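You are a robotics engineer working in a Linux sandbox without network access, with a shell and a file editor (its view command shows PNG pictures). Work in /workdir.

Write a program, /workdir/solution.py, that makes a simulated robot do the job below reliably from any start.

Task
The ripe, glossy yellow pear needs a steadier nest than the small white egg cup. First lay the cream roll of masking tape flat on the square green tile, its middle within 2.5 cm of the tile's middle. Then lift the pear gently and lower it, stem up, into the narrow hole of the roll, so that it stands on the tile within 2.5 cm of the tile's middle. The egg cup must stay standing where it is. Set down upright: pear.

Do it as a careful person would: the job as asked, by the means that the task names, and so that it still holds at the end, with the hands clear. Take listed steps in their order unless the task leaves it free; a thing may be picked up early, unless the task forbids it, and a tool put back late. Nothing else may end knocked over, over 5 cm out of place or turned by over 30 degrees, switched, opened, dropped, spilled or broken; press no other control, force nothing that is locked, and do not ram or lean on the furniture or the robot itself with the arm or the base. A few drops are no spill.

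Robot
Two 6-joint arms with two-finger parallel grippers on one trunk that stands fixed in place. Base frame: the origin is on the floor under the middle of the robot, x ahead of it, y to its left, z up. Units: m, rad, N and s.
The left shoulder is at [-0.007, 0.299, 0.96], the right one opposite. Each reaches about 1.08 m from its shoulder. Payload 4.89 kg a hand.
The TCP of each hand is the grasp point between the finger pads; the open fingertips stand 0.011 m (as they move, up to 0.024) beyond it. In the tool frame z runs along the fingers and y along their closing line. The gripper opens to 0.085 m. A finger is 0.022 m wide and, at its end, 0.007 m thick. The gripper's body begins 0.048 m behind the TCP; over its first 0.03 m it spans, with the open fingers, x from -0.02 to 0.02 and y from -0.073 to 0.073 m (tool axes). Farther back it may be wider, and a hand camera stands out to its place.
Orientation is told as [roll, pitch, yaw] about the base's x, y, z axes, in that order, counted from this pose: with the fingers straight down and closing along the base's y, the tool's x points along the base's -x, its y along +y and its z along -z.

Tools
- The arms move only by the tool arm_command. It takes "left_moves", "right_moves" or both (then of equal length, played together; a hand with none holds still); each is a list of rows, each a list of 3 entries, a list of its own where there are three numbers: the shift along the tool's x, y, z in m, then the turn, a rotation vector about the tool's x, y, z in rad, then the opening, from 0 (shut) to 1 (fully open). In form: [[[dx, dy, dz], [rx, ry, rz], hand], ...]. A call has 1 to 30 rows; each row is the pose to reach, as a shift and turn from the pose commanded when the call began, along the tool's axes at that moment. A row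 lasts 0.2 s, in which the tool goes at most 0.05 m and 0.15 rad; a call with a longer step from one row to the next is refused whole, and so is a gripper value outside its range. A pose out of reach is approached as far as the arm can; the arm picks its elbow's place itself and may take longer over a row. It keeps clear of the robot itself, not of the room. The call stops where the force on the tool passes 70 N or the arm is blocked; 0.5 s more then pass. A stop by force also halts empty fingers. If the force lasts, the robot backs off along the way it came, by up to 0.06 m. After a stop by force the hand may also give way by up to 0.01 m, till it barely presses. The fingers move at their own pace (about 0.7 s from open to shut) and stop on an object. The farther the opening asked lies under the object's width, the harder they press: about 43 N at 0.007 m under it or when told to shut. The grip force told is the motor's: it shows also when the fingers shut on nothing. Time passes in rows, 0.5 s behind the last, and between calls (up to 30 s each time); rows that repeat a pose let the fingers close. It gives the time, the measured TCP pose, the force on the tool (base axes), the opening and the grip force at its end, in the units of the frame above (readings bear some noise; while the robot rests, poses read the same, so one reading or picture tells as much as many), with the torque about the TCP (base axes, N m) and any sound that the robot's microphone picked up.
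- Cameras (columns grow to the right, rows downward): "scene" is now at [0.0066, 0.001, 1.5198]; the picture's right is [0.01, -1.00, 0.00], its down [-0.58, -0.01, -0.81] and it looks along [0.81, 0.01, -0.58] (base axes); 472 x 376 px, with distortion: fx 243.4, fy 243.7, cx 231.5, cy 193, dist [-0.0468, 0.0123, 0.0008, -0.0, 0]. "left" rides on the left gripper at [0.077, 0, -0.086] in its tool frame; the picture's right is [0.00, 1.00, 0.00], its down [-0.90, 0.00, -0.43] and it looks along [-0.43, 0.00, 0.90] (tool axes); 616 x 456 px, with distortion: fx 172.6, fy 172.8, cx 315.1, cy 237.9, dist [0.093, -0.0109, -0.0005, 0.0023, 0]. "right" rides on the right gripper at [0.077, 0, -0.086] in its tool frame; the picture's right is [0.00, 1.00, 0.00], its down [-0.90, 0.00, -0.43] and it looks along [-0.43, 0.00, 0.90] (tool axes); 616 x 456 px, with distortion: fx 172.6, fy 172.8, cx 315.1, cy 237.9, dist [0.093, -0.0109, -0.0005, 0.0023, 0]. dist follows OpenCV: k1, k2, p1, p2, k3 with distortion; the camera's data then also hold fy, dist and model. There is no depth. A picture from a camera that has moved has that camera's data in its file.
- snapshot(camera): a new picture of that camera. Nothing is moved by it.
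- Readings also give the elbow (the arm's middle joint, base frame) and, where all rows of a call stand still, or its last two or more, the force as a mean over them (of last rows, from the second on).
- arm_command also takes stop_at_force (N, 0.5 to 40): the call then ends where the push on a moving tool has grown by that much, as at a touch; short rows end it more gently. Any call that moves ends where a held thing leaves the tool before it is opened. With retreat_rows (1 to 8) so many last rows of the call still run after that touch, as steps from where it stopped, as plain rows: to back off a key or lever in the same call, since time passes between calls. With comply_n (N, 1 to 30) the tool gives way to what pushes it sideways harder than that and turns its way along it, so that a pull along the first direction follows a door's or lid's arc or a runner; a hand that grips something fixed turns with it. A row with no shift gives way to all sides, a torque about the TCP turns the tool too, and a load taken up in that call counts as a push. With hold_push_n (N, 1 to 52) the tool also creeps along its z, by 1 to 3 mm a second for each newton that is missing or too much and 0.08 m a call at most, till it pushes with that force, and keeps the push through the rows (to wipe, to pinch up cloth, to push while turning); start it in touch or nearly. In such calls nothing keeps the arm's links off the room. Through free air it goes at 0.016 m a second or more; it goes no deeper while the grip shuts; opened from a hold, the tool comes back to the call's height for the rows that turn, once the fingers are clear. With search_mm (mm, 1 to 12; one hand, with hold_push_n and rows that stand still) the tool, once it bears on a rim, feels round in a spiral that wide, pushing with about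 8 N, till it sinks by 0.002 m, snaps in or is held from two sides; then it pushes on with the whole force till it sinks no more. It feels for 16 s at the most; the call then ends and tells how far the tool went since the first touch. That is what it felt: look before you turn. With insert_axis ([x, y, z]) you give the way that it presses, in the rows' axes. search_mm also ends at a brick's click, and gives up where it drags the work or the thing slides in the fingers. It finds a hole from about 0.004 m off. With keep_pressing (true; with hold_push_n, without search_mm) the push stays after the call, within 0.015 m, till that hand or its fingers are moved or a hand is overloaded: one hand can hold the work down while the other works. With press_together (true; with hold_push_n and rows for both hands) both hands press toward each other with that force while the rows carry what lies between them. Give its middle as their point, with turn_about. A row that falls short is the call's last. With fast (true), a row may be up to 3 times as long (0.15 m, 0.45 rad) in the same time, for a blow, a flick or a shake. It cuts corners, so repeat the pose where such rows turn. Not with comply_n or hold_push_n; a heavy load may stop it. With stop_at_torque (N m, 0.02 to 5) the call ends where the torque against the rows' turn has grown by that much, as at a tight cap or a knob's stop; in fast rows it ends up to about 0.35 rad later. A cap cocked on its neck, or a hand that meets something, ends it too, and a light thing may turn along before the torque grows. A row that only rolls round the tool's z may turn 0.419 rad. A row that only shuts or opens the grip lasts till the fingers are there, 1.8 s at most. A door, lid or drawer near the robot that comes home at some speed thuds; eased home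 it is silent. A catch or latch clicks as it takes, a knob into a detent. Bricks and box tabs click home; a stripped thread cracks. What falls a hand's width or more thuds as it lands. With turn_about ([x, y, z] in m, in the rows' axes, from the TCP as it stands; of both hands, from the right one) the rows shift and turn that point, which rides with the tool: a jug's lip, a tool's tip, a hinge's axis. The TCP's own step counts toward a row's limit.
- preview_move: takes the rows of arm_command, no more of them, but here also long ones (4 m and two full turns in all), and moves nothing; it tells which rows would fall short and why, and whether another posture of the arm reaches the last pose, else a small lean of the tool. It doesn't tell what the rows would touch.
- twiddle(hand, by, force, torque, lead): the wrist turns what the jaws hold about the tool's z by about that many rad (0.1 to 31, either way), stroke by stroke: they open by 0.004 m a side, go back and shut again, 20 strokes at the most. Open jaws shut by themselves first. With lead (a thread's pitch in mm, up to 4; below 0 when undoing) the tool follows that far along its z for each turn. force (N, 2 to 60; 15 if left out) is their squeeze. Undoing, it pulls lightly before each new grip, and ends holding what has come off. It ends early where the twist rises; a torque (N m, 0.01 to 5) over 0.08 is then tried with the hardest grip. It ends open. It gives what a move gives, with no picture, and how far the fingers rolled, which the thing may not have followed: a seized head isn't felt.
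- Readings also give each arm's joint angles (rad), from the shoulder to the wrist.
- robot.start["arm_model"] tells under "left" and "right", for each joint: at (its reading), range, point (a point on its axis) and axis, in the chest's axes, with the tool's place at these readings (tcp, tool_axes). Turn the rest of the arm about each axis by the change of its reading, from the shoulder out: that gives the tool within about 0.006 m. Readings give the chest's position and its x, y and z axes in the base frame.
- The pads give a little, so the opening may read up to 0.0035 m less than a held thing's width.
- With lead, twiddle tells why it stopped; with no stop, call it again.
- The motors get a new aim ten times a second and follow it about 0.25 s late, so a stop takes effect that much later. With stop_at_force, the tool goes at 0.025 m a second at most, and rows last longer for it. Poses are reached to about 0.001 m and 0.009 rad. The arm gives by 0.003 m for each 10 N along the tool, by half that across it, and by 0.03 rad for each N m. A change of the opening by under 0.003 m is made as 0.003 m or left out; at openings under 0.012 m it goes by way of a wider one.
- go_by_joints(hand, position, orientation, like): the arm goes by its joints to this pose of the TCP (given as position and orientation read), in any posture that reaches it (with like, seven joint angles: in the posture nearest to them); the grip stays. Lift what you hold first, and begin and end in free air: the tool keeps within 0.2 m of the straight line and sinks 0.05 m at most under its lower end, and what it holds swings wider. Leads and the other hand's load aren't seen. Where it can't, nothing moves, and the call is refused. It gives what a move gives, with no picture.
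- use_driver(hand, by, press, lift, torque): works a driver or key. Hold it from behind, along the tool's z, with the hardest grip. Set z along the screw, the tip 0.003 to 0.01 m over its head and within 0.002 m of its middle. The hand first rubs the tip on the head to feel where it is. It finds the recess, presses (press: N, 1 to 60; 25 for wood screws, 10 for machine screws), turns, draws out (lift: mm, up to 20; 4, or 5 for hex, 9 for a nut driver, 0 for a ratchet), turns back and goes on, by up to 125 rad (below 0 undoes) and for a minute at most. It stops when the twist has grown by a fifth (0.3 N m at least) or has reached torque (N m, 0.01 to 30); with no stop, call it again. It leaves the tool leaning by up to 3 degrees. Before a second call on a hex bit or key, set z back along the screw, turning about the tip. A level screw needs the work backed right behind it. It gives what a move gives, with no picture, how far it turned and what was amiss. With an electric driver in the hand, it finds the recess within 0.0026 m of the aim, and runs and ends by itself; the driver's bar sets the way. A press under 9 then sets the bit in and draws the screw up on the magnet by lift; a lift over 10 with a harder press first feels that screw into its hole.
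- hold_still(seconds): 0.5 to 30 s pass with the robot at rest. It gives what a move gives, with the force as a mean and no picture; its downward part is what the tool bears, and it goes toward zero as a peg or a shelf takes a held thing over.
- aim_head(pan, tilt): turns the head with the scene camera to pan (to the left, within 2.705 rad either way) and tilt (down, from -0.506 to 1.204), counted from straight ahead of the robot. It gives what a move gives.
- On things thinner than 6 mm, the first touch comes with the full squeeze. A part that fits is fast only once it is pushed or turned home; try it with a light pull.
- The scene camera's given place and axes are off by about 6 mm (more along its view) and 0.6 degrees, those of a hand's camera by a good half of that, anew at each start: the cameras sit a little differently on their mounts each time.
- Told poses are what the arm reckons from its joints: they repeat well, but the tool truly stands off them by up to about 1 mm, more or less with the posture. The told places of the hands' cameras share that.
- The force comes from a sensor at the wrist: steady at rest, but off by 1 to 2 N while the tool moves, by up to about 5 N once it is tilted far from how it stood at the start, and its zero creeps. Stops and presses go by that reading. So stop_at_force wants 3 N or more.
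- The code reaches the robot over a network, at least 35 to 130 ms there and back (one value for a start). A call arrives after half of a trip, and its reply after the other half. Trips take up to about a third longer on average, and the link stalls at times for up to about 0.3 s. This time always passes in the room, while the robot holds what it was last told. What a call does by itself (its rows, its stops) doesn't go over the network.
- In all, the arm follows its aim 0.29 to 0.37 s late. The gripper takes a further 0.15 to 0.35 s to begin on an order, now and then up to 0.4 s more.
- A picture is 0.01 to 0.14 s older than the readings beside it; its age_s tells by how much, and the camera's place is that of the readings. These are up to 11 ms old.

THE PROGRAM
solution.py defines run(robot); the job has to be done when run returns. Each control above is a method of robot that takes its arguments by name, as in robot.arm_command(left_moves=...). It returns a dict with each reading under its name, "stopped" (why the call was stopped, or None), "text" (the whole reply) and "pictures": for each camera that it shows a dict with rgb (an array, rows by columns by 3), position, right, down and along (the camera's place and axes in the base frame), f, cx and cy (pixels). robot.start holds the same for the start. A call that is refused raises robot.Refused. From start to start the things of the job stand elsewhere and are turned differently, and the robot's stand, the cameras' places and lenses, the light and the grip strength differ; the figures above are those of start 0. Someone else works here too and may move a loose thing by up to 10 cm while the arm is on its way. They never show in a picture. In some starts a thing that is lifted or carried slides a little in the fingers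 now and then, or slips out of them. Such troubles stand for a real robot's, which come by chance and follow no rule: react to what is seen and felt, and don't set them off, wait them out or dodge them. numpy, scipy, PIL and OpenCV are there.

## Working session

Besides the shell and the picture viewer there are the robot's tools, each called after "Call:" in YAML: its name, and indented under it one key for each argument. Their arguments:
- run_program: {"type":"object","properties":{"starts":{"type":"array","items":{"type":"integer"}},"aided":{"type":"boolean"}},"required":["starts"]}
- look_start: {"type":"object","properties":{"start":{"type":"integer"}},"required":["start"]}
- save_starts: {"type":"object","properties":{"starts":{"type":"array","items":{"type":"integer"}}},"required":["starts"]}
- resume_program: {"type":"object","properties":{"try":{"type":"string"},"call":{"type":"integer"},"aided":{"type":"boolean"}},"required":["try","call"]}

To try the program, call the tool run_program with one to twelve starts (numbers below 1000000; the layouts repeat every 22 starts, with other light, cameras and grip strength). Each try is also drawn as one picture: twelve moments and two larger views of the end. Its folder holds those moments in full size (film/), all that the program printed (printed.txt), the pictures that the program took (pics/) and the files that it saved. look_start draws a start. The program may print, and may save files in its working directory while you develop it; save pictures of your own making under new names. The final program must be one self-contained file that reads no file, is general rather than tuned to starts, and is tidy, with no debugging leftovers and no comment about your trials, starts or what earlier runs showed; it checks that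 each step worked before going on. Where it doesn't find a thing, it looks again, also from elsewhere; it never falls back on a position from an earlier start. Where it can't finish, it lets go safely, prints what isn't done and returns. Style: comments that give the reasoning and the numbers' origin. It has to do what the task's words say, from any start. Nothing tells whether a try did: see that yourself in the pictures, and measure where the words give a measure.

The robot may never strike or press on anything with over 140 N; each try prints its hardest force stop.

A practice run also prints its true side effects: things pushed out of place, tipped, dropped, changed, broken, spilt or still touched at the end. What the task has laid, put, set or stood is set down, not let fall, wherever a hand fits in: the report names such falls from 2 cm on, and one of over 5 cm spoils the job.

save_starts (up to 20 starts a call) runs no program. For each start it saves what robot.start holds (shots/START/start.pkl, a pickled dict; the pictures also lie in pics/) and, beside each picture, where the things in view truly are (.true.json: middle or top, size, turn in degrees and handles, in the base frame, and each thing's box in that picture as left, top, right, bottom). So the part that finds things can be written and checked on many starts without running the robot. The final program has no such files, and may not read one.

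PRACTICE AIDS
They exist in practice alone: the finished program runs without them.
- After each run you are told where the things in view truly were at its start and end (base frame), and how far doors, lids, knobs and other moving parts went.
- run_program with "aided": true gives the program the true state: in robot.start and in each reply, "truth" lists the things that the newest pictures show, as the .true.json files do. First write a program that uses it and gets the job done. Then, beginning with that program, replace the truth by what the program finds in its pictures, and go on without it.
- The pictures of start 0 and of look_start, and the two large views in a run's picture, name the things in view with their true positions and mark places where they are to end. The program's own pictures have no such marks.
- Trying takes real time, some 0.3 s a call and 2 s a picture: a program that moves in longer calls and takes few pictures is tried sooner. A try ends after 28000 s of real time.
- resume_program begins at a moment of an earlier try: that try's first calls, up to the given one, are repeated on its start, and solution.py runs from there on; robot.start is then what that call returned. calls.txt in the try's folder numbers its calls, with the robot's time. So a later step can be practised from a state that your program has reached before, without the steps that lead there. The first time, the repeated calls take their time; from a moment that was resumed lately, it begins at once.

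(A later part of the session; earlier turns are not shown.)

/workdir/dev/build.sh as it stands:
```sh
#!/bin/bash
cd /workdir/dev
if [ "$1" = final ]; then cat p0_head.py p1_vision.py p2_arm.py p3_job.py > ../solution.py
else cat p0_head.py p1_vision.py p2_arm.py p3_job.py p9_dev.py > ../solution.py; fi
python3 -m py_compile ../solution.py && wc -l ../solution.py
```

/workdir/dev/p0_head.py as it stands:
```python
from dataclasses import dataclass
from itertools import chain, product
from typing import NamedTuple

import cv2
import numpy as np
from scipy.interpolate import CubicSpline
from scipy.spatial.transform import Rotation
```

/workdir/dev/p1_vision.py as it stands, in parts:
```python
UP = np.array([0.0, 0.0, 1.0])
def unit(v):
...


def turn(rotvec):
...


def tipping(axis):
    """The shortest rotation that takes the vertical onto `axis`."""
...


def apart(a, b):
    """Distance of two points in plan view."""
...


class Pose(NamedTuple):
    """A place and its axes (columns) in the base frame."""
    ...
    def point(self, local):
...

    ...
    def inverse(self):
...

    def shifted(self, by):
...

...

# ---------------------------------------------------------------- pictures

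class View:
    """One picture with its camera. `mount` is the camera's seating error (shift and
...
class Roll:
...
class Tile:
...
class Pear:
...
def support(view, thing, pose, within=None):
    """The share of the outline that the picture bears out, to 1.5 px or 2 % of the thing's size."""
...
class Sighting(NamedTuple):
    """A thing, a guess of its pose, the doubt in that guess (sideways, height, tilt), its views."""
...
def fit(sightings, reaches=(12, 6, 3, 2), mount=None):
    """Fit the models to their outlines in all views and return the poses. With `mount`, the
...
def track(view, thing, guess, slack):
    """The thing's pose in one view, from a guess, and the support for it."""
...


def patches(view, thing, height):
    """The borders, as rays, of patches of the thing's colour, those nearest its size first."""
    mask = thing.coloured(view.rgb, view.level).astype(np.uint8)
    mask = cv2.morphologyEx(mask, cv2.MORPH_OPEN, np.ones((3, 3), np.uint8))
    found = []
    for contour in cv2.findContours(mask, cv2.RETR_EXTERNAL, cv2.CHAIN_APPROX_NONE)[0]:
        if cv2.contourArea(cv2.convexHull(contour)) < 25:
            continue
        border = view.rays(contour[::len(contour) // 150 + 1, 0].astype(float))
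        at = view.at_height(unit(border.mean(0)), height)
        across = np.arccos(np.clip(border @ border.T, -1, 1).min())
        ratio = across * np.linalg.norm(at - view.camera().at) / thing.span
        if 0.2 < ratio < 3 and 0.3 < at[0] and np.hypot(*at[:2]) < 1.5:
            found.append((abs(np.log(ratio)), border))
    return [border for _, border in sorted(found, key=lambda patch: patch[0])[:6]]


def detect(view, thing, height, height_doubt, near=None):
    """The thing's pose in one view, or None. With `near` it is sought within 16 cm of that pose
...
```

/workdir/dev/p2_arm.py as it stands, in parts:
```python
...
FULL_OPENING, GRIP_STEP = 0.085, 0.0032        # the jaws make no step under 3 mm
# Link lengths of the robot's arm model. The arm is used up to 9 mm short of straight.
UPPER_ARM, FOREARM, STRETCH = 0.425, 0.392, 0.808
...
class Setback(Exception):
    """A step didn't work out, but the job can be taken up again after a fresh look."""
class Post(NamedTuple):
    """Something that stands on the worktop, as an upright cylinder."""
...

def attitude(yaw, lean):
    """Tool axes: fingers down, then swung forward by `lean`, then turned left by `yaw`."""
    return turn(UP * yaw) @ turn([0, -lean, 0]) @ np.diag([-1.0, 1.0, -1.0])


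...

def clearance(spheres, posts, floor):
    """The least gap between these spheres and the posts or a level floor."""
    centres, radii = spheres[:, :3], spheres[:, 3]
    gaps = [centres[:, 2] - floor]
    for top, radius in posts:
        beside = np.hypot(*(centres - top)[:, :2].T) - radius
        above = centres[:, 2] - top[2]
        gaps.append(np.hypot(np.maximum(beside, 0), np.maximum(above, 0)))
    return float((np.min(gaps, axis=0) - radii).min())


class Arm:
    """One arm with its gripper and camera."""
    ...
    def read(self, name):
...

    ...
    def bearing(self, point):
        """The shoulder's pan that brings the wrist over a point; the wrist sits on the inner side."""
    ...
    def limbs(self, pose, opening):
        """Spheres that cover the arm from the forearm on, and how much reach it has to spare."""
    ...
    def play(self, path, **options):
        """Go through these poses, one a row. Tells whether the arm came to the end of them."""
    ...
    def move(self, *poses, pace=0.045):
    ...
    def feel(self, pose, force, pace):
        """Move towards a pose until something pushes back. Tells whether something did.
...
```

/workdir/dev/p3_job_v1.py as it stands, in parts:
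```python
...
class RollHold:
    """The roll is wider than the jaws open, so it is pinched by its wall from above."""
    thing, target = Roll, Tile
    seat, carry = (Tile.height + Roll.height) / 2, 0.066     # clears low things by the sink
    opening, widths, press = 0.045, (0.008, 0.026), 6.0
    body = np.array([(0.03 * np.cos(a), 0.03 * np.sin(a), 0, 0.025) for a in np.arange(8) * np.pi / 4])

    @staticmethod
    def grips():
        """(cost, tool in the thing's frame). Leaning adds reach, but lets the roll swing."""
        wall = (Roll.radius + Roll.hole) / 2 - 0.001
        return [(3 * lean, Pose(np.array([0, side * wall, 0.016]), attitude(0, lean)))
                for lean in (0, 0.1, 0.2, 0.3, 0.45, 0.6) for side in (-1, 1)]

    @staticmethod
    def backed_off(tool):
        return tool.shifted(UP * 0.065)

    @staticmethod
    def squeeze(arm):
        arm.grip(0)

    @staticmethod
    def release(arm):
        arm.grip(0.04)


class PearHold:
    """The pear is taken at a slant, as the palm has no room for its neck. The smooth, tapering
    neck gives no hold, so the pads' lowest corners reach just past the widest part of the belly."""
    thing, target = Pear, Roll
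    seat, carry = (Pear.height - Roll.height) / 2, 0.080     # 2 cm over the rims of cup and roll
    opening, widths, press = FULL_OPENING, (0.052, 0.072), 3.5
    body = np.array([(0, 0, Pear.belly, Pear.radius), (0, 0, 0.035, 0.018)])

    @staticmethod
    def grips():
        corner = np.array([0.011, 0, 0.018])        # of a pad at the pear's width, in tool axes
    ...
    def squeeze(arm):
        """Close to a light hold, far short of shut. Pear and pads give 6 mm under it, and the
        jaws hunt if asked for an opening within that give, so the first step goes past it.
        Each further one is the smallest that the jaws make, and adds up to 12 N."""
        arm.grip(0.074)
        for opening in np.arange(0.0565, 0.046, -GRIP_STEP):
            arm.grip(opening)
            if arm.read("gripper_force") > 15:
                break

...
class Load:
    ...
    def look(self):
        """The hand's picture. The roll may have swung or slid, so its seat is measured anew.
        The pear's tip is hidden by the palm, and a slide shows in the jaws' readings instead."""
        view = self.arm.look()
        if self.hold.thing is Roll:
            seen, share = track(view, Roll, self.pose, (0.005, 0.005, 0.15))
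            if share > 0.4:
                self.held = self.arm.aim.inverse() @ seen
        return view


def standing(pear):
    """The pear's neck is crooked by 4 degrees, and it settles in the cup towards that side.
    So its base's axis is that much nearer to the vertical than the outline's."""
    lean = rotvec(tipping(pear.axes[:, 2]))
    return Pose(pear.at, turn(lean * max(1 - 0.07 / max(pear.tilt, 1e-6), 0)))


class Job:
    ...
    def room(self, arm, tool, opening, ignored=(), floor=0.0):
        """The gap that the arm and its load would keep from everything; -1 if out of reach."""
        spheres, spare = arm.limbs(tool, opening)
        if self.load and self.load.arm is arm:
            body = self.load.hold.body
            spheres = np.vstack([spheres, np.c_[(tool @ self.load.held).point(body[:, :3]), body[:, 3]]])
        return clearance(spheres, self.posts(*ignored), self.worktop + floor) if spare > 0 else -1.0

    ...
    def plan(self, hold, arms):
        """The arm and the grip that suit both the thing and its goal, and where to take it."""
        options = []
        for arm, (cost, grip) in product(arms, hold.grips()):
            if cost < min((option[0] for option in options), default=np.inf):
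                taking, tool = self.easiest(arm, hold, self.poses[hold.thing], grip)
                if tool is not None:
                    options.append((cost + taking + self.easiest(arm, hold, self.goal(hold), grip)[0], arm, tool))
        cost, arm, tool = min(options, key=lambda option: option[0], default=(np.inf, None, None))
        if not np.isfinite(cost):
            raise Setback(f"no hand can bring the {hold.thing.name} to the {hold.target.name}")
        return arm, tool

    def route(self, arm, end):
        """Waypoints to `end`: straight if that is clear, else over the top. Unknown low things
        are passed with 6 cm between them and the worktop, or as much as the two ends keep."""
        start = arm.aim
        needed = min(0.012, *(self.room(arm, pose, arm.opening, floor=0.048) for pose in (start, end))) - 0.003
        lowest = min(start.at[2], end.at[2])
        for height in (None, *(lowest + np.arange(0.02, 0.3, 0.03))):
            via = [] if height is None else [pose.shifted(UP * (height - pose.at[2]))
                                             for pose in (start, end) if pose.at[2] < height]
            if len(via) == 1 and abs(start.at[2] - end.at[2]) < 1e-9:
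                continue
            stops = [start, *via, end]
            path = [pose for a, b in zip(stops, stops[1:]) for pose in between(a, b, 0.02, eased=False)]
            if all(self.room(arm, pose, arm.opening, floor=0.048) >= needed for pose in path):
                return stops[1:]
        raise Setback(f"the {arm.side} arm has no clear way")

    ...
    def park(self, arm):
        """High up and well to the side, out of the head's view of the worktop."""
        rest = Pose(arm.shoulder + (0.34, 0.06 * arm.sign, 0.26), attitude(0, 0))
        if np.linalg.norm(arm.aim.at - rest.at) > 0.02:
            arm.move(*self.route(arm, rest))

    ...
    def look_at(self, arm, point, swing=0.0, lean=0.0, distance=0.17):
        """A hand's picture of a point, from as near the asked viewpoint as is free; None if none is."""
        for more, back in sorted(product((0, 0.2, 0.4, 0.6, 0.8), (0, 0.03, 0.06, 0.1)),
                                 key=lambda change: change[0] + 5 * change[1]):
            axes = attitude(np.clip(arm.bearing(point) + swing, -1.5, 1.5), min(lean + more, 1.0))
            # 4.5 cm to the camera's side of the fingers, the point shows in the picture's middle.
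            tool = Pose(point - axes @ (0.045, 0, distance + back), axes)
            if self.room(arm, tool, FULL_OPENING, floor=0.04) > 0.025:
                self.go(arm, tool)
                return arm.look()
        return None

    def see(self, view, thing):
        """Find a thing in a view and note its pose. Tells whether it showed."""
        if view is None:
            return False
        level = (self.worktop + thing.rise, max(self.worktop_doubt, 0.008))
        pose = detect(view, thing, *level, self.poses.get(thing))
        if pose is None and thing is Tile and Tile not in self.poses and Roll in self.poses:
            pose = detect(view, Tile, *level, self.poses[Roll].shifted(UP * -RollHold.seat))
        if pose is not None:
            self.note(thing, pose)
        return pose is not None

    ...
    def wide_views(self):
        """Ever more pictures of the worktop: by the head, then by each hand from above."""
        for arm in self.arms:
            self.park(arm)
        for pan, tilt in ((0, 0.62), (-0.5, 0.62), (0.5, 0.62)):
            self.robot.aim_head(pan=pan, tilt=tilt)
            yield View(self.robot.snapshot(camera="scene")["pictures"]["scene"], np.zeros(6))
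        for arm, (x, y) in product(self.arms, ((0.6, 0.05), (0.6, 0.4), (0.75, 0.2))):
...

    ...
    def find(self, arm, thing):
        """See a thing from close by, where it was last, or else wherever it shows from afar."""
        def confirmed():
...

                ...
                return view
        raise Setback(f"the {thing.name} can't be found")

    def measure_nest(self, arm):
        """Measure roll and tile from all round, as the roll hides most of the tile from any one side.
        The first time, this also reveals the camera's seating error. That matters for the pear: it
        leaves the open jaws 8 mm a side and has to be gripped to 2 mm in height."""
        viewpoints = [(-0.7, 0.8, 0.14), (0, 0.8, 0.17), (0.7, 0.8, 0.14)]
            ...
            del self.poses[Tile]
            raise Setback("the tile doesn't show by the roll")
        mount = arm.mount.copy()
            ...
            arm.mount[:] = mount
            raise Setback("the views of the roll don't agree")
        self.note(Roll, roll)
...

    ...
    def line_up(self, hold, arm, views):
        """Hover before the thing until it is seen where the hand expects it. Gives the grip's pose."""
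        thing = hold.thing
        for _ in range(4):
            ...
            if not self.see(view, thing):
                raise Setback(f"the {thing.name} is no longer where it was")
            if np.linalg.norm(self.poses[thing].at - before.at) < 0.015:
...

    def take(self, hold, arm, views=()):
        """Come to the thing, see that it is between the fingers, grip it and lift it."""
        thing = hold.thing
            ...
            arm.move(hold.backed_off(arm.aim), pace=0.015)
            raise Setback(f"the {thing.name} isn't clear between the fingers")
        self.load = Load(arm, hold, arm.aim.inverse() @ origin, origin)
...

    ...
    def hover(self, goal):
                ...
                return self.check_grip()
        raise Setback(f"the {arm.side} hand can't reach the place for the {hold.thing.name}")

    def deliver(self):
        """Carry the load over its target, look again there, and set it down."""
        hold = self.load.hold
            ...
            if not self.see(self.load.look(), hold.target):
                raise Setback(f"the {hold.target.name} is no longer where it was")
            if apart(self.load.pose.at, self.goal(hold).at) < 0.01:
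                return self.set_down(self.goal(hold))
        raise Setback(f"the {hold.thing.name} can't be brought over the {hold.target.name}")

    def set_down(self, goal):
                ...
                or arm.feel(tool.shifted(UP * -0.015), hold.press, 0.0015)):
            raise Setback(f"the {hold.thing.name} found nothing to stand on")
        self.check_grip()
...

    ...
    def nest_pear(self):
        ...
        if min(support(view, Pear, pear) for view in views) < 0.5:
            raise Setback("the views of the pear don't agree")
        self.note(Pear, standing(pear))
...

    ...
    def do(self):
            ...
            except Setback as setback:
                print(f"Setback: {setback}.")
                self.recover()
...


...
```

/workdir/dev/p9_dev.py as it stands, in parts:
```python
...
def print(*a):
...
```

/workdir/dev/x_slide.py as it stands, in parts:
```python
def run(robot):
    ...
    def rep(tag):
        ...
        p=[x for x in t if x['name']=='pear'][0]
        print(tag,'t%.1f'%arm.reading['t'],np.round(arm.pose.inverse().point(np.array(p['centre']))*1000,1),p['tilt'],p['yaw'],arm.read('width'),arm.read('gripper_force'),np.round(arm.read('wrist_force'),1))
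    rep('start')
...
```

```bash
cd /workdir/dev && cp p1_vision.py p1_v1.py && cp p2_arm.py p2_v1.py && python3 - <<'E'
s=open('p2_arm.py').read()
old=s[s.index("def attitude(yaw, lean):"):s.index("def clearance(")]
new='''def attitude(yaw, lean, side=0.0):
    """Tool axes: fingers down, then swung forward by `lean`, sideways by `side`, and turned left."""
    return Rotation.from_euler("ZXY", (yaw, side, -lean)).as_matrix() @ np.diag([-1.0, 1.0, -1.0])


def angles(axes):
    """The yaw, lean and side of these tool axes."""
    yaw, side, pitch = Rotation.from_matrix(axes @ attitude(0, 0)).as_euler("ZXY")
    return np.array([yaw, -pitch, side])


def rotvec(axes):
    return Rotation.from_matrix(axes).as_rotvec()


def between(start, end, pace, eased=True):
    """Poses along the straight way, at most `pace` metres and 0.09 rad apart, so that 30 rows
    stay under half a turn. The yaw goes by way of 0, as the wrist has a stop at the back."""
    shift, swing = end.at - start.at, angles(end.axes) - angles(start.axes)
    steps = max(np.linalg.norm(shift) / pace, np.linalg.norm(swing) / 0.09, 0.5)
    shares = np.linspace(0, 1, int(np.ceil(steps * (1.5 if eased else 1))) + 1)[1:]
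    if eased:
        shares = shares ** 2 * (3 - 2 * shares)
    first = angles(start.axes)
    return [Pose(start.at + share * shift, attitude(*(first + share * swing))) for share in shares]


'''
s=s.replace(old,new)
open('p2_arm.py','w').write(s)

s=open('p1_vision.py').read()
s=s.replace('''def patches(view, thing, height):''','''def agreed(thing, guesses, doubt, views):
    """The pose that all these views bear out best, and its support in each."""
    best, most = None, [-1]
    for guess in guesses:
        pose = fit([Sighting(thing, guess, doubt, views)], (14, 10, 6, 4, 3))[0]
        shares = [support(view, thing, pose) for view in views]
        if np.mean(shares) > np.mean(most):
            best, most = pose, shares
        if min(most) > 0.8:
            break
    return best, most


def patches(view, thing, height):''')
open('p1_vision.py','w').write(s)
E
cat > p3_job.py <<'E'


# ---------------------------------------------------------------- holds

# A hold tells how one thing is handled. `seat` is the height of the thing's middle above its
# target's once it is down, `carry` that of its underside above the worktop on the way, and
# `widths` what the jaws may read with it between them. `body` covers it with spheres, the
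# widest part first. `grips` gives (cost, tool in the thing's frame), and `takings` gives
# (cost, tool in the base frame) for one of them.

def spun(pose, grip):
    """A round thing can be held from any side: the tool's poses for the sides the wrist likes."""
    facing = angles(grip.axes)[0]
    return [pose @ Pose(np.zeros(3), turn(UP * (yaw - facing))) @ grip
            for yaw in np.linspace(-1.5, 1.5, 31)]


class Hold:
    @staticmethod
    def takings(pose, grip):
        return [(0.0, tool) for tool in spun(pose, grip)]


class RollHold(Hold):
    """The roll is wider than the jaws open, so it is pinched by its wall from above."""
    thing, target = Roll, Tile
    seat, carry = (Tile.height + Roll.height) / 2, 0.066     # clears low things by the sink
    opening, widths, press = 0.045, (0.008, 0.026), 6.0
    body = np.array([(0.03 * np.cos(a), 0.03 * np.sin(a), 0, 0.025) for a in np.arange(8) * np.pi / 4])
    widest = np.zeros(3)

    @staticmethod
    def grips():
        """Leaning adds reach, but lets the roll swing."""
        wall = (Roll.radius + Roll.hole) / 2 - 0.001
        return [(3 * lean, Pose(np.array([0, side * wall, 0.016]), attitude(0, lean)))
                for lean in (0, 0.1, 0.2, 0.3, 0.45, 0.6) for side in (-1, 1)]

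    @staticmethod
    def backed_off(tool):
        return tool.shifted(UP * 0.065)

    @staticmethod
    def squeeze(arm):
        arm.grip(0)

    @staticmethod
    def release(arm):
        arm.grip(0.04)


class PearHold(Hold):
    """The pear is taken at a slant, as the palm has no room for its neck. The smooth, tapering
    neck gives no hold, so the pads' lowest corners reach past the widest part of the belly."""
    thing, target = Pear, Roll
    seat, carry = (Pear.height - Roll.height) / 2, 0.080     # 2 cm over the rims of cup and roll
    opening, widths, press = FULL_OPENING, (0.052, 0.072), 3.5
    body = np.array([(0, 0, Pear.belly, Pear.radius), (0, 0, 0.035, 0.018)])
    widest = UP * Pear.belly
    past = 0.010

    @classmethod
    def grips(cls):
        corner = cls.widest - UP * cls.past
        return [(2 * (lean - 0.75), Pose(corner - attitude(0, lean) @ PAD_CORNER, attitude(0, lean)))
                for lean in (0.75, 0.85, 0.95, 1.05)]

    @staticmethod
    def backed_off(tool):
        return tool.shifted(-0.075 * tool.axes[:, 2])

    @staticmethod
    def squeeze(arm):
        """Close to a light hold, far short of shut. Pear and pads give 6 mm under it, and the
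        jaws hunt if asked for an opening within that give, so the first step goes past it.
        Each further one is the smallest that the jaws make, and adds up to 12 N."""
        arm.grip(0.074)
        for opening in np.arange(0.0565, 0.046, -GRIP_STEP):
            arm.grip(opening)
            if arm.read("gripper_force") > 15:
                break

    @staticmethod
    def release(arm):
        """The fingers don't fit into the hole beside the pear. With their tips at the rim they
        ease off, so that it slides the last of the way down between the pads. They rise a
        little before they open wide, or they would brush the roll along."""
        while arm.read("gripper_force") > 2 and arm.opening < 0.07:
            arm.grip(arm.opening + GRIP_STEP)
        arm.play([arm.aim.shifted(UP * 0.005)])
        arm.grip(0.079)


class FallenPearHold(PearHold):
    """A pear that lies on the worktop is taken from its stem's side, and stands up as the hand
    swings forward. Where the hand can't get round that far, it takes the pear as if its axis
    were up to 0.75 rad off: so far it can lean in the hole, and it is set upright there."""

    @classmethod
    def takings(cls, pose, grip):
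        heading = np.arctan2(pose.axes[1, 2], pose.axes[0, 2])
        for yaw, short in product(np.linspace(-3, 3, 41), (0, 0.25, 0.5, 0.7)):
            axes = turn(UP * yaw) @ turn([0, pose.tilt - short, 0])
            off = np.arccos(np.clip(axes[:, 2] @ pose.axes[:, 2], -1, 1))
            if off < 0.75 and np.cos(yaw - heading) > 0.8:
                yield 6 * off, Pose(pose.point(cls.widest) - axes @ cls.widest, axes) @ grip


@dataclass
class Load:
    """A thing in a hand: its pose in the tool's frame, and the tool's pose when it was taken."""
    arm: Arm
    hold: type
    held: Pose
    taken: Pose

    @property
    def pose(self):
        return self.arm.aim @ self.held

    @property
    def gripped(self):
        low, high = self.hold.widths
        return low < self.arm.read("width") < high and self.arm.read("gripper_force") > 4

    def check(self):
        if not self.gripped:
            raise Setback(f"the {self.hold.thing.name} isn't firmly in the hand")

    def look(self):
        """The hand's picture. The roll may have swung or slid, so its seat is measured anew.
        The pear's tip is hidden by the palm, and a slide shows in the jaws' readings instead."""
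        view = self.arm.look()
        if self.hold.thing is Roll:
            seen, share = track(view, Roll, self.pose, (0.005, 0.005, 0.15))
            if share > 0.4:
                self.held = self.arm.aim.inverse() @ seen
        return view


def standing(pear):
    """The pear's neck is crooked by 4 degrees, and it settles in the cup towards that side.
    So its base's axis is that much nearer to the vertical than the outline's."""
    lean = rotvec(tipping(pear.axes[:, 2]))
    return Pose(pear.at, turn(lean * max(1 - 0.07 / max(pear.tilt, 1e-6), 0)))


# ---------------------------------------------------------------- the job

class Job:
    def __init__(self, robot):
        self.robot = robot
        self.arms = [Arm(robot, "left"), Arm(robot, "right")]
        self.poses = {}                               # each thing's pose as last seen
        self.worktop, self.worktop_doubt = 0.9, 0.04  # a usual worktop, until it is measured
        self.cup, self.pear_taken = None, False
        self.load = None
        self.undone = "the roll isn't on the tile, and the pear isn't in it"

    # -- planning

    def posts(self, *ignored):
        posts = [] if self.cup is None else [Post(self.cup, 0.027)]
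        if Roll in self.poses and Roll not in ignored:
            posts.append(Post(self.poses[Roll].at + UP * Roll.height / 2, Roll.radius))
        if Pear in self.poses and Pear not in ignored:
            # Its stem ends 0.065 m from its middle.
            pear = self.poses[Pear]
            posts.append(Post(pear.at + UP * 0.065, max(Pear.radius + 0.005, 0.065 * np.sin(pear.tilt))))
        return posts

    def room(self, arm, tool, opening, floor):
        """The gap that the arm and its load would keep from everything; -1 if out of reach."""
        spheres, spare = arm.limbs(tool, opening)
        if self.load and self.load.arm is arm:
            body = self.load.hold.body
            spheres = np.vstack([spheres, np.c_[(tool @ self.load.held).point(body[:, :3]), body[:, 3]]])
        return clearance(spheres, self.posts(), self.worktop + floor) if spare > 0 else -1.0

    def strain(self, arm, tool, opening, touched):
        """What it costs to work at this pose, for a twisted wrist, little room and a stretched
        arm. The fingers are meant to come close to the `touched` things and to the worktop."""
        spheres, spare = arm.limbs(tool, opening)
        spare = min(spare, arm.limbs(tool.shifted(UP * 0.04), opening)[1])
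        gap = min(clearance(spheres[:4], self.posts(*touched), self.worktop - 0.02),
                  clearance(spheres[4:], self.posts(touched[0]), self.worktop))
        twist = angles(tool.axes)[0] - arm.bearing(tool.at)
        if spare <= 0 or gap < 0.004 or abs(twist) > WRIST_TWIST:
            return np.inf
        return 0.1 * twist ** 2 + 40 * max(0.025 - gap, 0) + 10 * max(0.02 - spare, 0)

    def goal(self, hold):
        return Pose(self.poses[hold.target].at + UP * hold.seat, np.eye(3))

    def placing(self, arm, hold, grip):
        """The cost and the tool's pose of the easiest way to hold the thing at its goal."""
        return cheapest((self.strain(arm, tool, hold.opening, (hold.thing, hold.target)), tool)
                        for tool in spun(self.goal(hold), grip))

    def plan(self, hold, arms):
        """The arm and the grip that suit both the thing and its goal, and where to take it."""
        best = (np.inf, None, None, None)
        for arm, (cost, grip) in product(arms, hold.grips()):
            if cost < best[0]:
                cost += self.placing(arm, hold, grip)[0]
            if cost < best[0]:
                best = cheapest([best] + [
                    (cost + more + self.strain(arm, tool, hold.opening, (hold.thing,)), arm, grip, tool)
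                    for more, tool in hold.takings(self.poses[hold.thing], grip)])
        if best[0] == np.inf:
            raise Setback(f"no hand can bring the {hold.thing.name} to the {hold.target.name}")
        return best[1:]

    def route(self, arm, end):
        """Waypoints to `end`: straight if that is clear, else over the top. Unknown low things
        are passed with 6 cm between them and the worktop, or as much as the two ends keep."""
        def room(pose):
            return self.room(arm, pose, arm.opening, 0.048)

        start = arm.aim
        needed = min(0.012, room(start), room(end)) - 0.003
        for height in min(start.at[2], end.at[2]) + np.r_[0, 0.02:0.3:0.03]:
            via = [pose.shifted(UP * (height - pose.at[2])) for pose in (start, end) if pose.at[2] < height]
            stops = [start, *via, end]
            if all(room(pose) >= needed for a, b in zip(stops, stops[1:])
                   for pose in between(a, b, 0.02, eased=False)):
                return stops[1:]
        raise Setback(f"the {arm.side} arm has no clear way")

    def go(self, arm, end):
        for other in self.arms:
            if other is not arm:
                self.park(other)
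        arm.move(*self.route(arm, end), pace=0.03 if self.load else 0.045)

    def park(self, arm):
        """High up and well to the side, out of the head's view of the worktop."""
        rest = Pose(arm.shoulder + (0.34, 0.06 * arm.sign, 0.26), attitude(0, 0))
        if np.linalg.norm(arm.aim.at - rest.at) > 0.02:
            arm.move(*self.route(arm, rest))

    def nearest_arm(self, thing):
        return min(self.arms, key=lambda arm: apart(arm.shoulder, self.poses[thing].at))

    # -- looking

    def look_at(self, arm, point, swing=0.0, lean=0.0, distance=0.17):
        """A hand's picture of a point, from as near the asked viewpoint as is free; None if none is."""
        for more, back in sorted(product((0, 0.2, 0.4, 0.6, 0.8), (0, 0.03, 0.06, 0.1)),
                                 key=lambda change: change[0] + 5 * change[1]):
            axes = attitude(np.clip(arm.bearing(point) + swing, -1.5, 1.5), min(lean + more, 1.0))
            # 4.5 cm to the camera's side of the fingers, the point shows in the picture's middle.
            tool = Pose(point - axes @ (0.045, 0, distance + back), axes)
            if self.room(arm, tool, FULL_OPENING, 0.04) > 0.025:
                self.go(arm, tool)
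                return arm.look()
        return None

    def levels(self, thing):
        """The heights, with their doubts, at which a thing's middle may be."""
        levels = [(self.worktop + thing.rise, self.worktop_doubt)]
        if thing is Pear and self.pear_taken:
            # If it has fallen, it lies (0.026 m) or stands (0.049 m) on the worktop or the tile.
            levels.append((self.worktop + 0.038, 0.015))
        return levels

    def see(self, view, thing):
        """Find a thing in a view and note its pose. Tells whether it showed."""
        nears = [self.poses.get(thing)]
        if thing is Tile and Tile not in self.poses and Roll in self.poses:
            nears.append(self.poses[Roll].shifted(UP * -RollHold.seat))      # it may be under the roll
        for near, (height, doubt) in product(nears, self.levels(thing)):
            # 8 mm allow for the camera's own seating.
            if view and (pose := detect(view, thing, height, max(doubt, 0.008), near)):
                self.note(thing, pose)
                return True
        return False

    def note(self, thing, pose):
        self.poses[thing] = pose if thing is Tile else Pose(pose.at, tipping(pose.axes[:, 2]))
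        if thing is Pear and not self.pear_taken:
            # The egg cup is 0.062 m high, and the pear's round base sits in its mouth.
            self.cup = np.array([*pose.point(UP * Pear.belly)[:2], self.worktop + 0.062])

    def wide_views(self):
        """Ever more pictures of the worktop: by the head, then by each hand from above."""
        for arm in self.arms:
            self.park(arm)
        for pan, tilt in ((0, 0.62), (-0.5, 0.62), (0.5, 0.62)):
            self.robot.aim_head(pan=pan, tilt=tilt)
            yield View(self.robot.snapshot(camera="scene")["pictures"]["scene"], np.zeros(6))
        for arm, (x, y) in product(self.arms, ((0.6, 0.05), (0.6, 0.4), (0.75, 0.2))):
            self.go(arm, Pose(np.array([x, y * arm.sign, self.worktop + 0.34]), attitude(0, 0.5)))
            yield arm.look()

    def survey(self):
        """Look from afar for the things whose places aren't known."""
        views = self.wide_views()
        while missing := [thing for thing in (Roll, Tile, Pear) if thing not in self.poses]:
            view = next(views, None)
            if view is None:
                raise Setback(f"the {missing[0].name} can't be found")
            for thing in missing:
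                self.see(view, thing)

    def find(self, arm, thing):
        """See a thing from close by, where it was last, or else wherever it shows from afar."""
        def confirmed():
            for swing in (0, -0.8, 0.8):
                view = self.look_at(arm, self.poses[thing].at, swing, {Roll: 0, Tile: 0.6, Pear: 0.8}[thing])
                if self.see(view, thing):
                    return view
            del self.poses[thing]
            return None

        if view := confirmed():
            return view
        for wide in self.wide_views():
            if self.see(wide, thing) and (view := confirmed()):
                return view
        raise Setback(f"the {thing.name} can't be found")

    def measure_nest(self, arm):
        """Measure roll and tile from all round, as the roll hides most of the tile from any one side.
        The first time, this also reveals the camera's seating error. That matters for the pear: it
        leaves the open jaws 8 mm a side and has to be gripped to 2 mm in height."""
        viewpoints = [(-0.7, 0.8, 0.14), (0, 0.8, 0.17), (0.7, 0.8, 0.14)]
        if not arm.calibrated:
            viewpoints = [(-1.2, 0, 0.13), *viewpoints, (1.2, 0, 0.13)]
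        views = [self.find(arm, Roll)]
        views += [view for spot in viewpoints if (view := self.look_at(arm, self.poses[Roll].at, *spot))]
        if not any(self.see(view, Tile) for view in views[::-1]):
            del self.poses[Tile]
            raise Setback("the tile doesn't show by the roll")
        mount = arm.mount.copy()
        sightings = [Sighting(thing, self.poses[thing], (0.02, 0.02, thing.wobble), views)
                     for thing in (Roll, Tile)]
        roll, tile = fit(sightings, (20, 12, 8, 5, 3, 2), None if arm.calibrated else arm.mount)
        if sum(support(view, Roll, roll) > 0.5 for view in views) < max(len(views) - 1, 3):
            arm.mount[:] = mount
            raise Setback("the views of the roll don't agree")
        self.note(Roll, roll)
        self.note(Tile, tile)
        arm.calibrated = True
        return views

    def measure_pear(self, views, guesses):
        """Fit the pear to these views and note its pose if three of them bear it out."""
        height, doubt = min(self.levels(Pear), key=lambda level: abs(level[0] - guesses[0].at[2]))
        guesses = [guess.shifted(UP * (height - guess.at[2])) for guess in guesses]
        pear, shares = agreed(Pear, guesses, (0.02, max(doubt, 0.003), 0.2), views)
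        if sum(share > 0.5 for share in shares) < 3:
            return False
        self.note(Pear, standing(pear))
        return True

    def measure_neck(self, views):
        """Note how the pear stands in the roll. Its belly has little play, but it may lean any way."""
        belly = self.goal(PearHold).point(PearHold.widest)
        leans = [(0, 0, 0)] + [(0.5 * np.cos(a), 0.5 * np.sin(a), 0) for a in np.arange(8) * np.pi / 4]
        guesses = [Pose(belly - turn(lean) @ PearHold.widest, turn(lean)) for lean in leans]
        neck, shares = agreed(Neck, guesses, (0.005, 0.003, 0.2), views)
        if np.mean(shares) < 0.4:
            del self.poses[Pear]
            raise Setback("the pear doesn't show in the roll")
        self.note(Pear, neck)

    # -- handling

    def line_up(self, hold, arm, views):
        """Hover before the thing until it is seen where the hand expects it.
        Gives the grip and the tool's pose for it."""
        thing = hold.thing
        for _ in range(3):
            before, (_, grip, tool) = self.poses[thing], self.plan(hold, [arm])
            self.go(arm, hold.backed_off(tool))
            view = arm.look()
            if thing is Pear:
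                # One view leaves its lean and distance in doubt, so all of them count.
                if track(view, Pear, before, (0.003, 0.003, 0.1))[1] < 0.45:
                    break
                self.measure_pear([*views, view], [before])
            elif not self.see(view, thing):
                break
            if np.linalg.norm(self.poses[thing].at - before.at) < 0.015:
                return grip, self.poses[thing] @ before.inverse() @ tool
        raise Setback(f"the {thing.name} is no longer where it was")

    def take(self, hold, arm, views=()):
        """Come to the thing, see that it is between the fingers, grip it and lift it."""
        thing = hold.thing
        arm.grip(hold.opening)
        grip, tool = self.line_up(hold, arm, views)
        arm.move(hold.backed_off(tool))
        touched = arm.feel(tool, 5.0, 0.004)
        seen, share = track(arm.look(), thing, self.poses[thing], (0.005, 0.005, 0.01))
        if touched or share < 0.35 or np.linalg.norm(seen.at - self.poses[thing].at) > 0.015:
            arm.move(hold.backed_off(arm.aim), pace=0.015)
            raise Setback(f"the {thing.name} isn't clear between the fingers")
        self.load = Load(arm, hold, grip.inverse(), tool)
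        self.pear_taken |= thing is Pear
        del self.poses[thing]
        hold.squeeze(arm)
        # The first 5 mm show whether the grip holds, while the thing can only settle back.
        for rise, pace in ((0.005, 0.002), (self.headroom(self.load.pose), 0.01)):
            self.load.check()
            arm.move(tool.shifted(UP * rise), pace=pace)
        self.load.check()

    def headroom(self, pose):
        """How far above this pose the load is carried."""
        hold = self.load.hold
        return max(self.worktop + hold.carry + hold.thing.height / 2 - pose.at[2], 0.02)

    def hover(self):
        """Carry the load to above its goal, and turn it as upright as the arm's reach allows."""
        arm, hold, pose = self.load.arm, self.load.hold, self.load.pose
        for share in (1, 0.6, 0.3, 0):
            taken_for_upright = Pose(pose.at, tipping(share * pose.axes[:, 2] + (1 - share) * UP))
            cost, tool = self.placing(arm, hold, taken_for_upright.inverse() @ arm.aim)
            if cost < np.inf:
                self.go(arm, tool.shifted(UP * self.headroom(self.goal(hold))))
                return self.load.check()
        raise Setback(f"the {arm.side} hand can't reach the place for the {hold.thing.name}")

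    def deliver(self):
        """Carry the load over its target, look again there, and set it down."""
        hold = self.load.hold
        self.load.look()
        for _ in range(4):
            self.hover()
            if not self.see(self.load.look(), hold.target):
                raise Setback(f"the {hold.target.name} is no longer where it was")
            if apart(self.goal(hold).at, self.poses[Tile].at) > OFF_CENTRE:
                raise Setback("the roll has left the tile's middle")
            if apart(self.load.pose.at, self.goal(hold).at) < 0.01:
                return self.set_down()
        raise Setback(f"the {hold.thing.name} can't be brought over the {hold.target.name}")

    def set_down(self):
        """Lower the load until it touches, or until the fingertips are at its target's top:
        further down they would wedge in the roll's hole."""
        arm, hold, goal = self.load.arm, self.load.hold, self.goal(self.load.hold)
        # It is the widest part that has to meet the hole, or to be centred on the tile.
        shift = goal.point(hold.widest) - self.load.pose.point(hold.widest)
        tool = arm.aim.shifted(shift)
        top = self.poses[hold.target].at[2] + hold.target.height / 2
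        stop = top + 0.001 - tool.point(PAD_CORNER)[2]
        arm.move(arm.aim.shifted(shift * (1, 1, 0)), pace=0.01)
        # It may have slid in the fingers, so a touch is reckoned with from 28 mm above the goal.
        if arm.feel(tool.shifted(UP * max(0.028, stop + 0.005)), hold.press, 0.003):
            raise Setback(f"the {hold.thing.name} met something above the {hold.target.name}")
        if not arm.feel(tool.shifted(UP * max(stop, -0.015)), hold.press, 0.0015) and stop < 0:
            raise Setback(f"the {hold.thing.name} found nothing to stand on")
        self.load.check()
        self.poses[hold.thing] = goal
        self.let_go()

    def let_go(self):
        arm, hold = self.load.arm, self.load.hold
        hold.release(arm)
        self.load = None
        for _ in range(2):      # a move ends early if the thing only then leaves the fingers
            if arm.play(between(arm.aim, hold.backed_off(arm.aim), 0.015)):
                break

    def lower(self):
        """Lower the load straight down until it bears on something, and let go."""
        arm, hold = self.load.arm, self.load.hold
        arm.feel(arm.aim.shifted(UP * (self.worktop + 0.015 - self.load.pose.at[2])), hold.press, 0.0015)
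        self.let_go()

    def push(self, thing, start, way):
        """Push a thing along `way` with the back of the shut fingers, their tips from `start` on."""
        arm = self.nearest_arm(thing)
        across = np.arctan2(way[1], way[0]) + np.pi / 2
        # Shut, the fingertips stand 0.024 m beyond the TCP, and each is 0.008 m thick.
        poses = [Pose(start - 0.008 * unit(way) - axes[:, 2] * 0.024, axes)
                 for axes in (attitude((across + np.pi / 2) % np.pi - np.pi / 2, lean) for lean in (0, 0.3))]
        cost, tool = cheapest((self.strain(arm, tool, 0, (thing, Roll)) + 0.5 * i, tool)
                              for i, tool in enumerate(poses))
        if cost == np.inf:
            raise Setback(f"no finger can get behind the {thing.name}")
        arm.grip(0)
        self.go(arm, tool.shifted(UP * 0.07))
        if not arm.feel(tool, 4.0, 0.003):
            arm.feel(tool.shifted(way), 6.0, 0.0015)
        clear = arm.aim.shifted(-0.012 * unit(way))
        arm.move(clear, clear.shifted(UP * 0.07), pace=0.015)
        arm.grip(FULL_OPENING)

    # -- steps

    def lay_roll(self):
        arm = self.plan(RollHold, self.arms)[0]
        view = self.find(arm, Tile)
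        if self.worktop_doubt > 0.006:
            self.worktop, self.worktop_doubt = self.poses[Tile].at[2] - Tile.rise, 0.006
        if apart(self.poses[Pear].at, self.poses[Tile].at) < 0.25:
            self.see(view, Pear)
        self.find(arm, Roll)
        self.take(RollHold, arm)
        self.deliver()

    def nest_pear(self):
        arm = self.nearest_arm(Pear)
        arm.grip(FULL_OPENING)
        views, guesses = [self.find(arm, Pear)], [self.poses[Pear]]
        for swing in (-0.6, 0.6, 0, -1.1, 1.1):
            view = self.look_at(arm, self.poses[Pear].at, swing, 0.9, 0.12)
            if self.see(view, Pear):
                views.append(view)
                guesses.append(self.poses[Pear])
            if len(views) >= 3 and self.measure_pear(views, guesses):
                self.take(PearHold if self.poses[Pear].tilt < 0.6 else FallenPearHold, arm, views)
                return self.deliver()
        raise Setback("the views of the pear don't agree")

    def right_pear(self):
        """Push a leaning neck upright, 22 mm above the pear's middle, where its radius is 20 mm.
        The belly rolls ahead of the push to the hole's far side, which is 4 mm more."""
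        pear = self.poses[Pear]
        lean = unit(pear.axes[:, 2] * (1, 1, 0))
        end = self.goal(PearHold).at + UP * 0.022 + 0.016 * lean
        run = 0.018 + 0.065 * np.sin(pear.tilt)
        self.push(Pear, end + run * lean, -run * lean)

    def centre_nest(self):
        """With the pear in it the roll can't be pinched, so it is slid back on the tile."""
        roll = self.poses[Roll].at
        off = (roll - self.poses[Tile].at) * (1, 1, 0)
        self.push(Roll, roll + (Roll.radius + 0.006) * unit(off), -off - 0.006 * unit(off))

    def next_step(self):
        """See how far the job has come, and give the step that is due; None if none is."""
        self.survey()
        self.undone = "the roll isn't on the tile, and the pear isn't in it"
        if apart(self.poses[Roll].at, self.poses[Tile].at) > 0.05 and not self.pear_in_roll:
            return self.lay_roll
        views = self.measure_nest(self.nearest_arm(Roll if self.pear_in_roll else Pear))
        roll, tile = self.poses[Roll], self.poses[Tile]
        if not self.pear_in_roll:
            # The pear has 5 mm of play in the hole, so the empty roll is held to that much less.
            if apart(roll.at, tile.at) > OFF_CENTRE - 0.005 or roll.tilt > 0.08:
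                return self.lay_roll
            self.worktop, self.worktop_doubt = roll.at[2] - Roll.rise - Tile.height, 0.002
            self.undone = "the pear isn't in the roll"
            return self.nest_pear
        self.undone = "the pear isn't upright in the roll"
        self.measure_neck(views[1:])
        if self.poses[Pear].tilt > 0.2:         # standing on its base, its crooked neck leans by 0.1
            return self.right_pear
        self.undone = "the roll and the pear aren't at the tile's middle"
        if max(apart(roll.at, tile.at), apart(self.poses[Pear].at, tile.at)) > OFF_CENTRE:
            return self.centre_nest
        self.undone = None
        return None

    @property
    def pear_in_roll(self):
        return self.pear_taken and apart(self.poses[Pear].at, self.poses[Roll].at) < 0.045

    def free_hand(self):
        """After a setback: put back what is still held, or open a hand that has lost its load."""
        load = self.load
        if load and load.gripped:
            rise = self.headroom(load.taken @ load.held)
            load.arm.move(load.arm.aim.shifted(UP * max(load.taken.at[2] + rise - load.arm.aim.at[2], 0)),
                          pace=0.01)
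            self.go(load.arm, load.taken.shifted(UP * rise))
            load.check()
            self.poses[load.hold.thing] = load.taken @ load.held
            self.lower()
        elif load:
            if apart(load.pose.at, self.goal(load.hold).at) < 0.03:
                self.poses[load.hold.thing] = self.goal(load.hold)     # it may have dropped into place
            self.let_go()

    def do(self):
        # Three rounds do if nothing goes wrong; the others are for setbacks.
        for _ in range(12):
            try:
                self.free_hand()
                step = self.next_step()
                if step is None:
                    break
                step()
            except (Setback, self.robot.Refused) as setback:
                print(f"Setback: {setback}.")
        for step in (self.free_hand, lambda: self.load and self.lower(),
                     *(partial(self.park, arm) for arm in self.arms)):
            with suppress(Setback, self.robot.Refused):
                step()
        print(f"Not done: {self.undone}." if self.undone else "Done: the pear stands in the roll on the tile.")


def run(robot):
    Job(robot).do()
E
python3 - <<'E'
s=open('/workdir/dev/p0_head.py').read()
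s=s.replace("from dataclasses import dataclass\n","from contextlib import suppress\nfrom dataclasses import dataclass\nfrom functools import partial\n")
s=s.rstrip('\n')+"\n\nOFF_CENTRE = 0.021      # the task allows 25 mm from the tile's middle; 4 are kept for measuring\n"
open('/workdir/dev/p0_head.py','w').write(s)
s=open('/workdir/dev/p2_arm.py').read()
s=s.replace('''# Link lengths''','''PAD_CORNER = np.array([0.011, 0, 0.018])       # at the pear's width, on the camera's side; tool axes
WRIST_TWIST = 2.85                             # the last joint turns 3.05 rad either way
# Link lengths''')
s=s.replace('''def attitude(''','''def cheapest(options):
    return min(options, key=lambda option: option[0])


def attitude(''',1)
open('/workdir/dev/p2_arm.py','w').write(s)
E
./build.sh
```

```text
1236 ../solution.py
```

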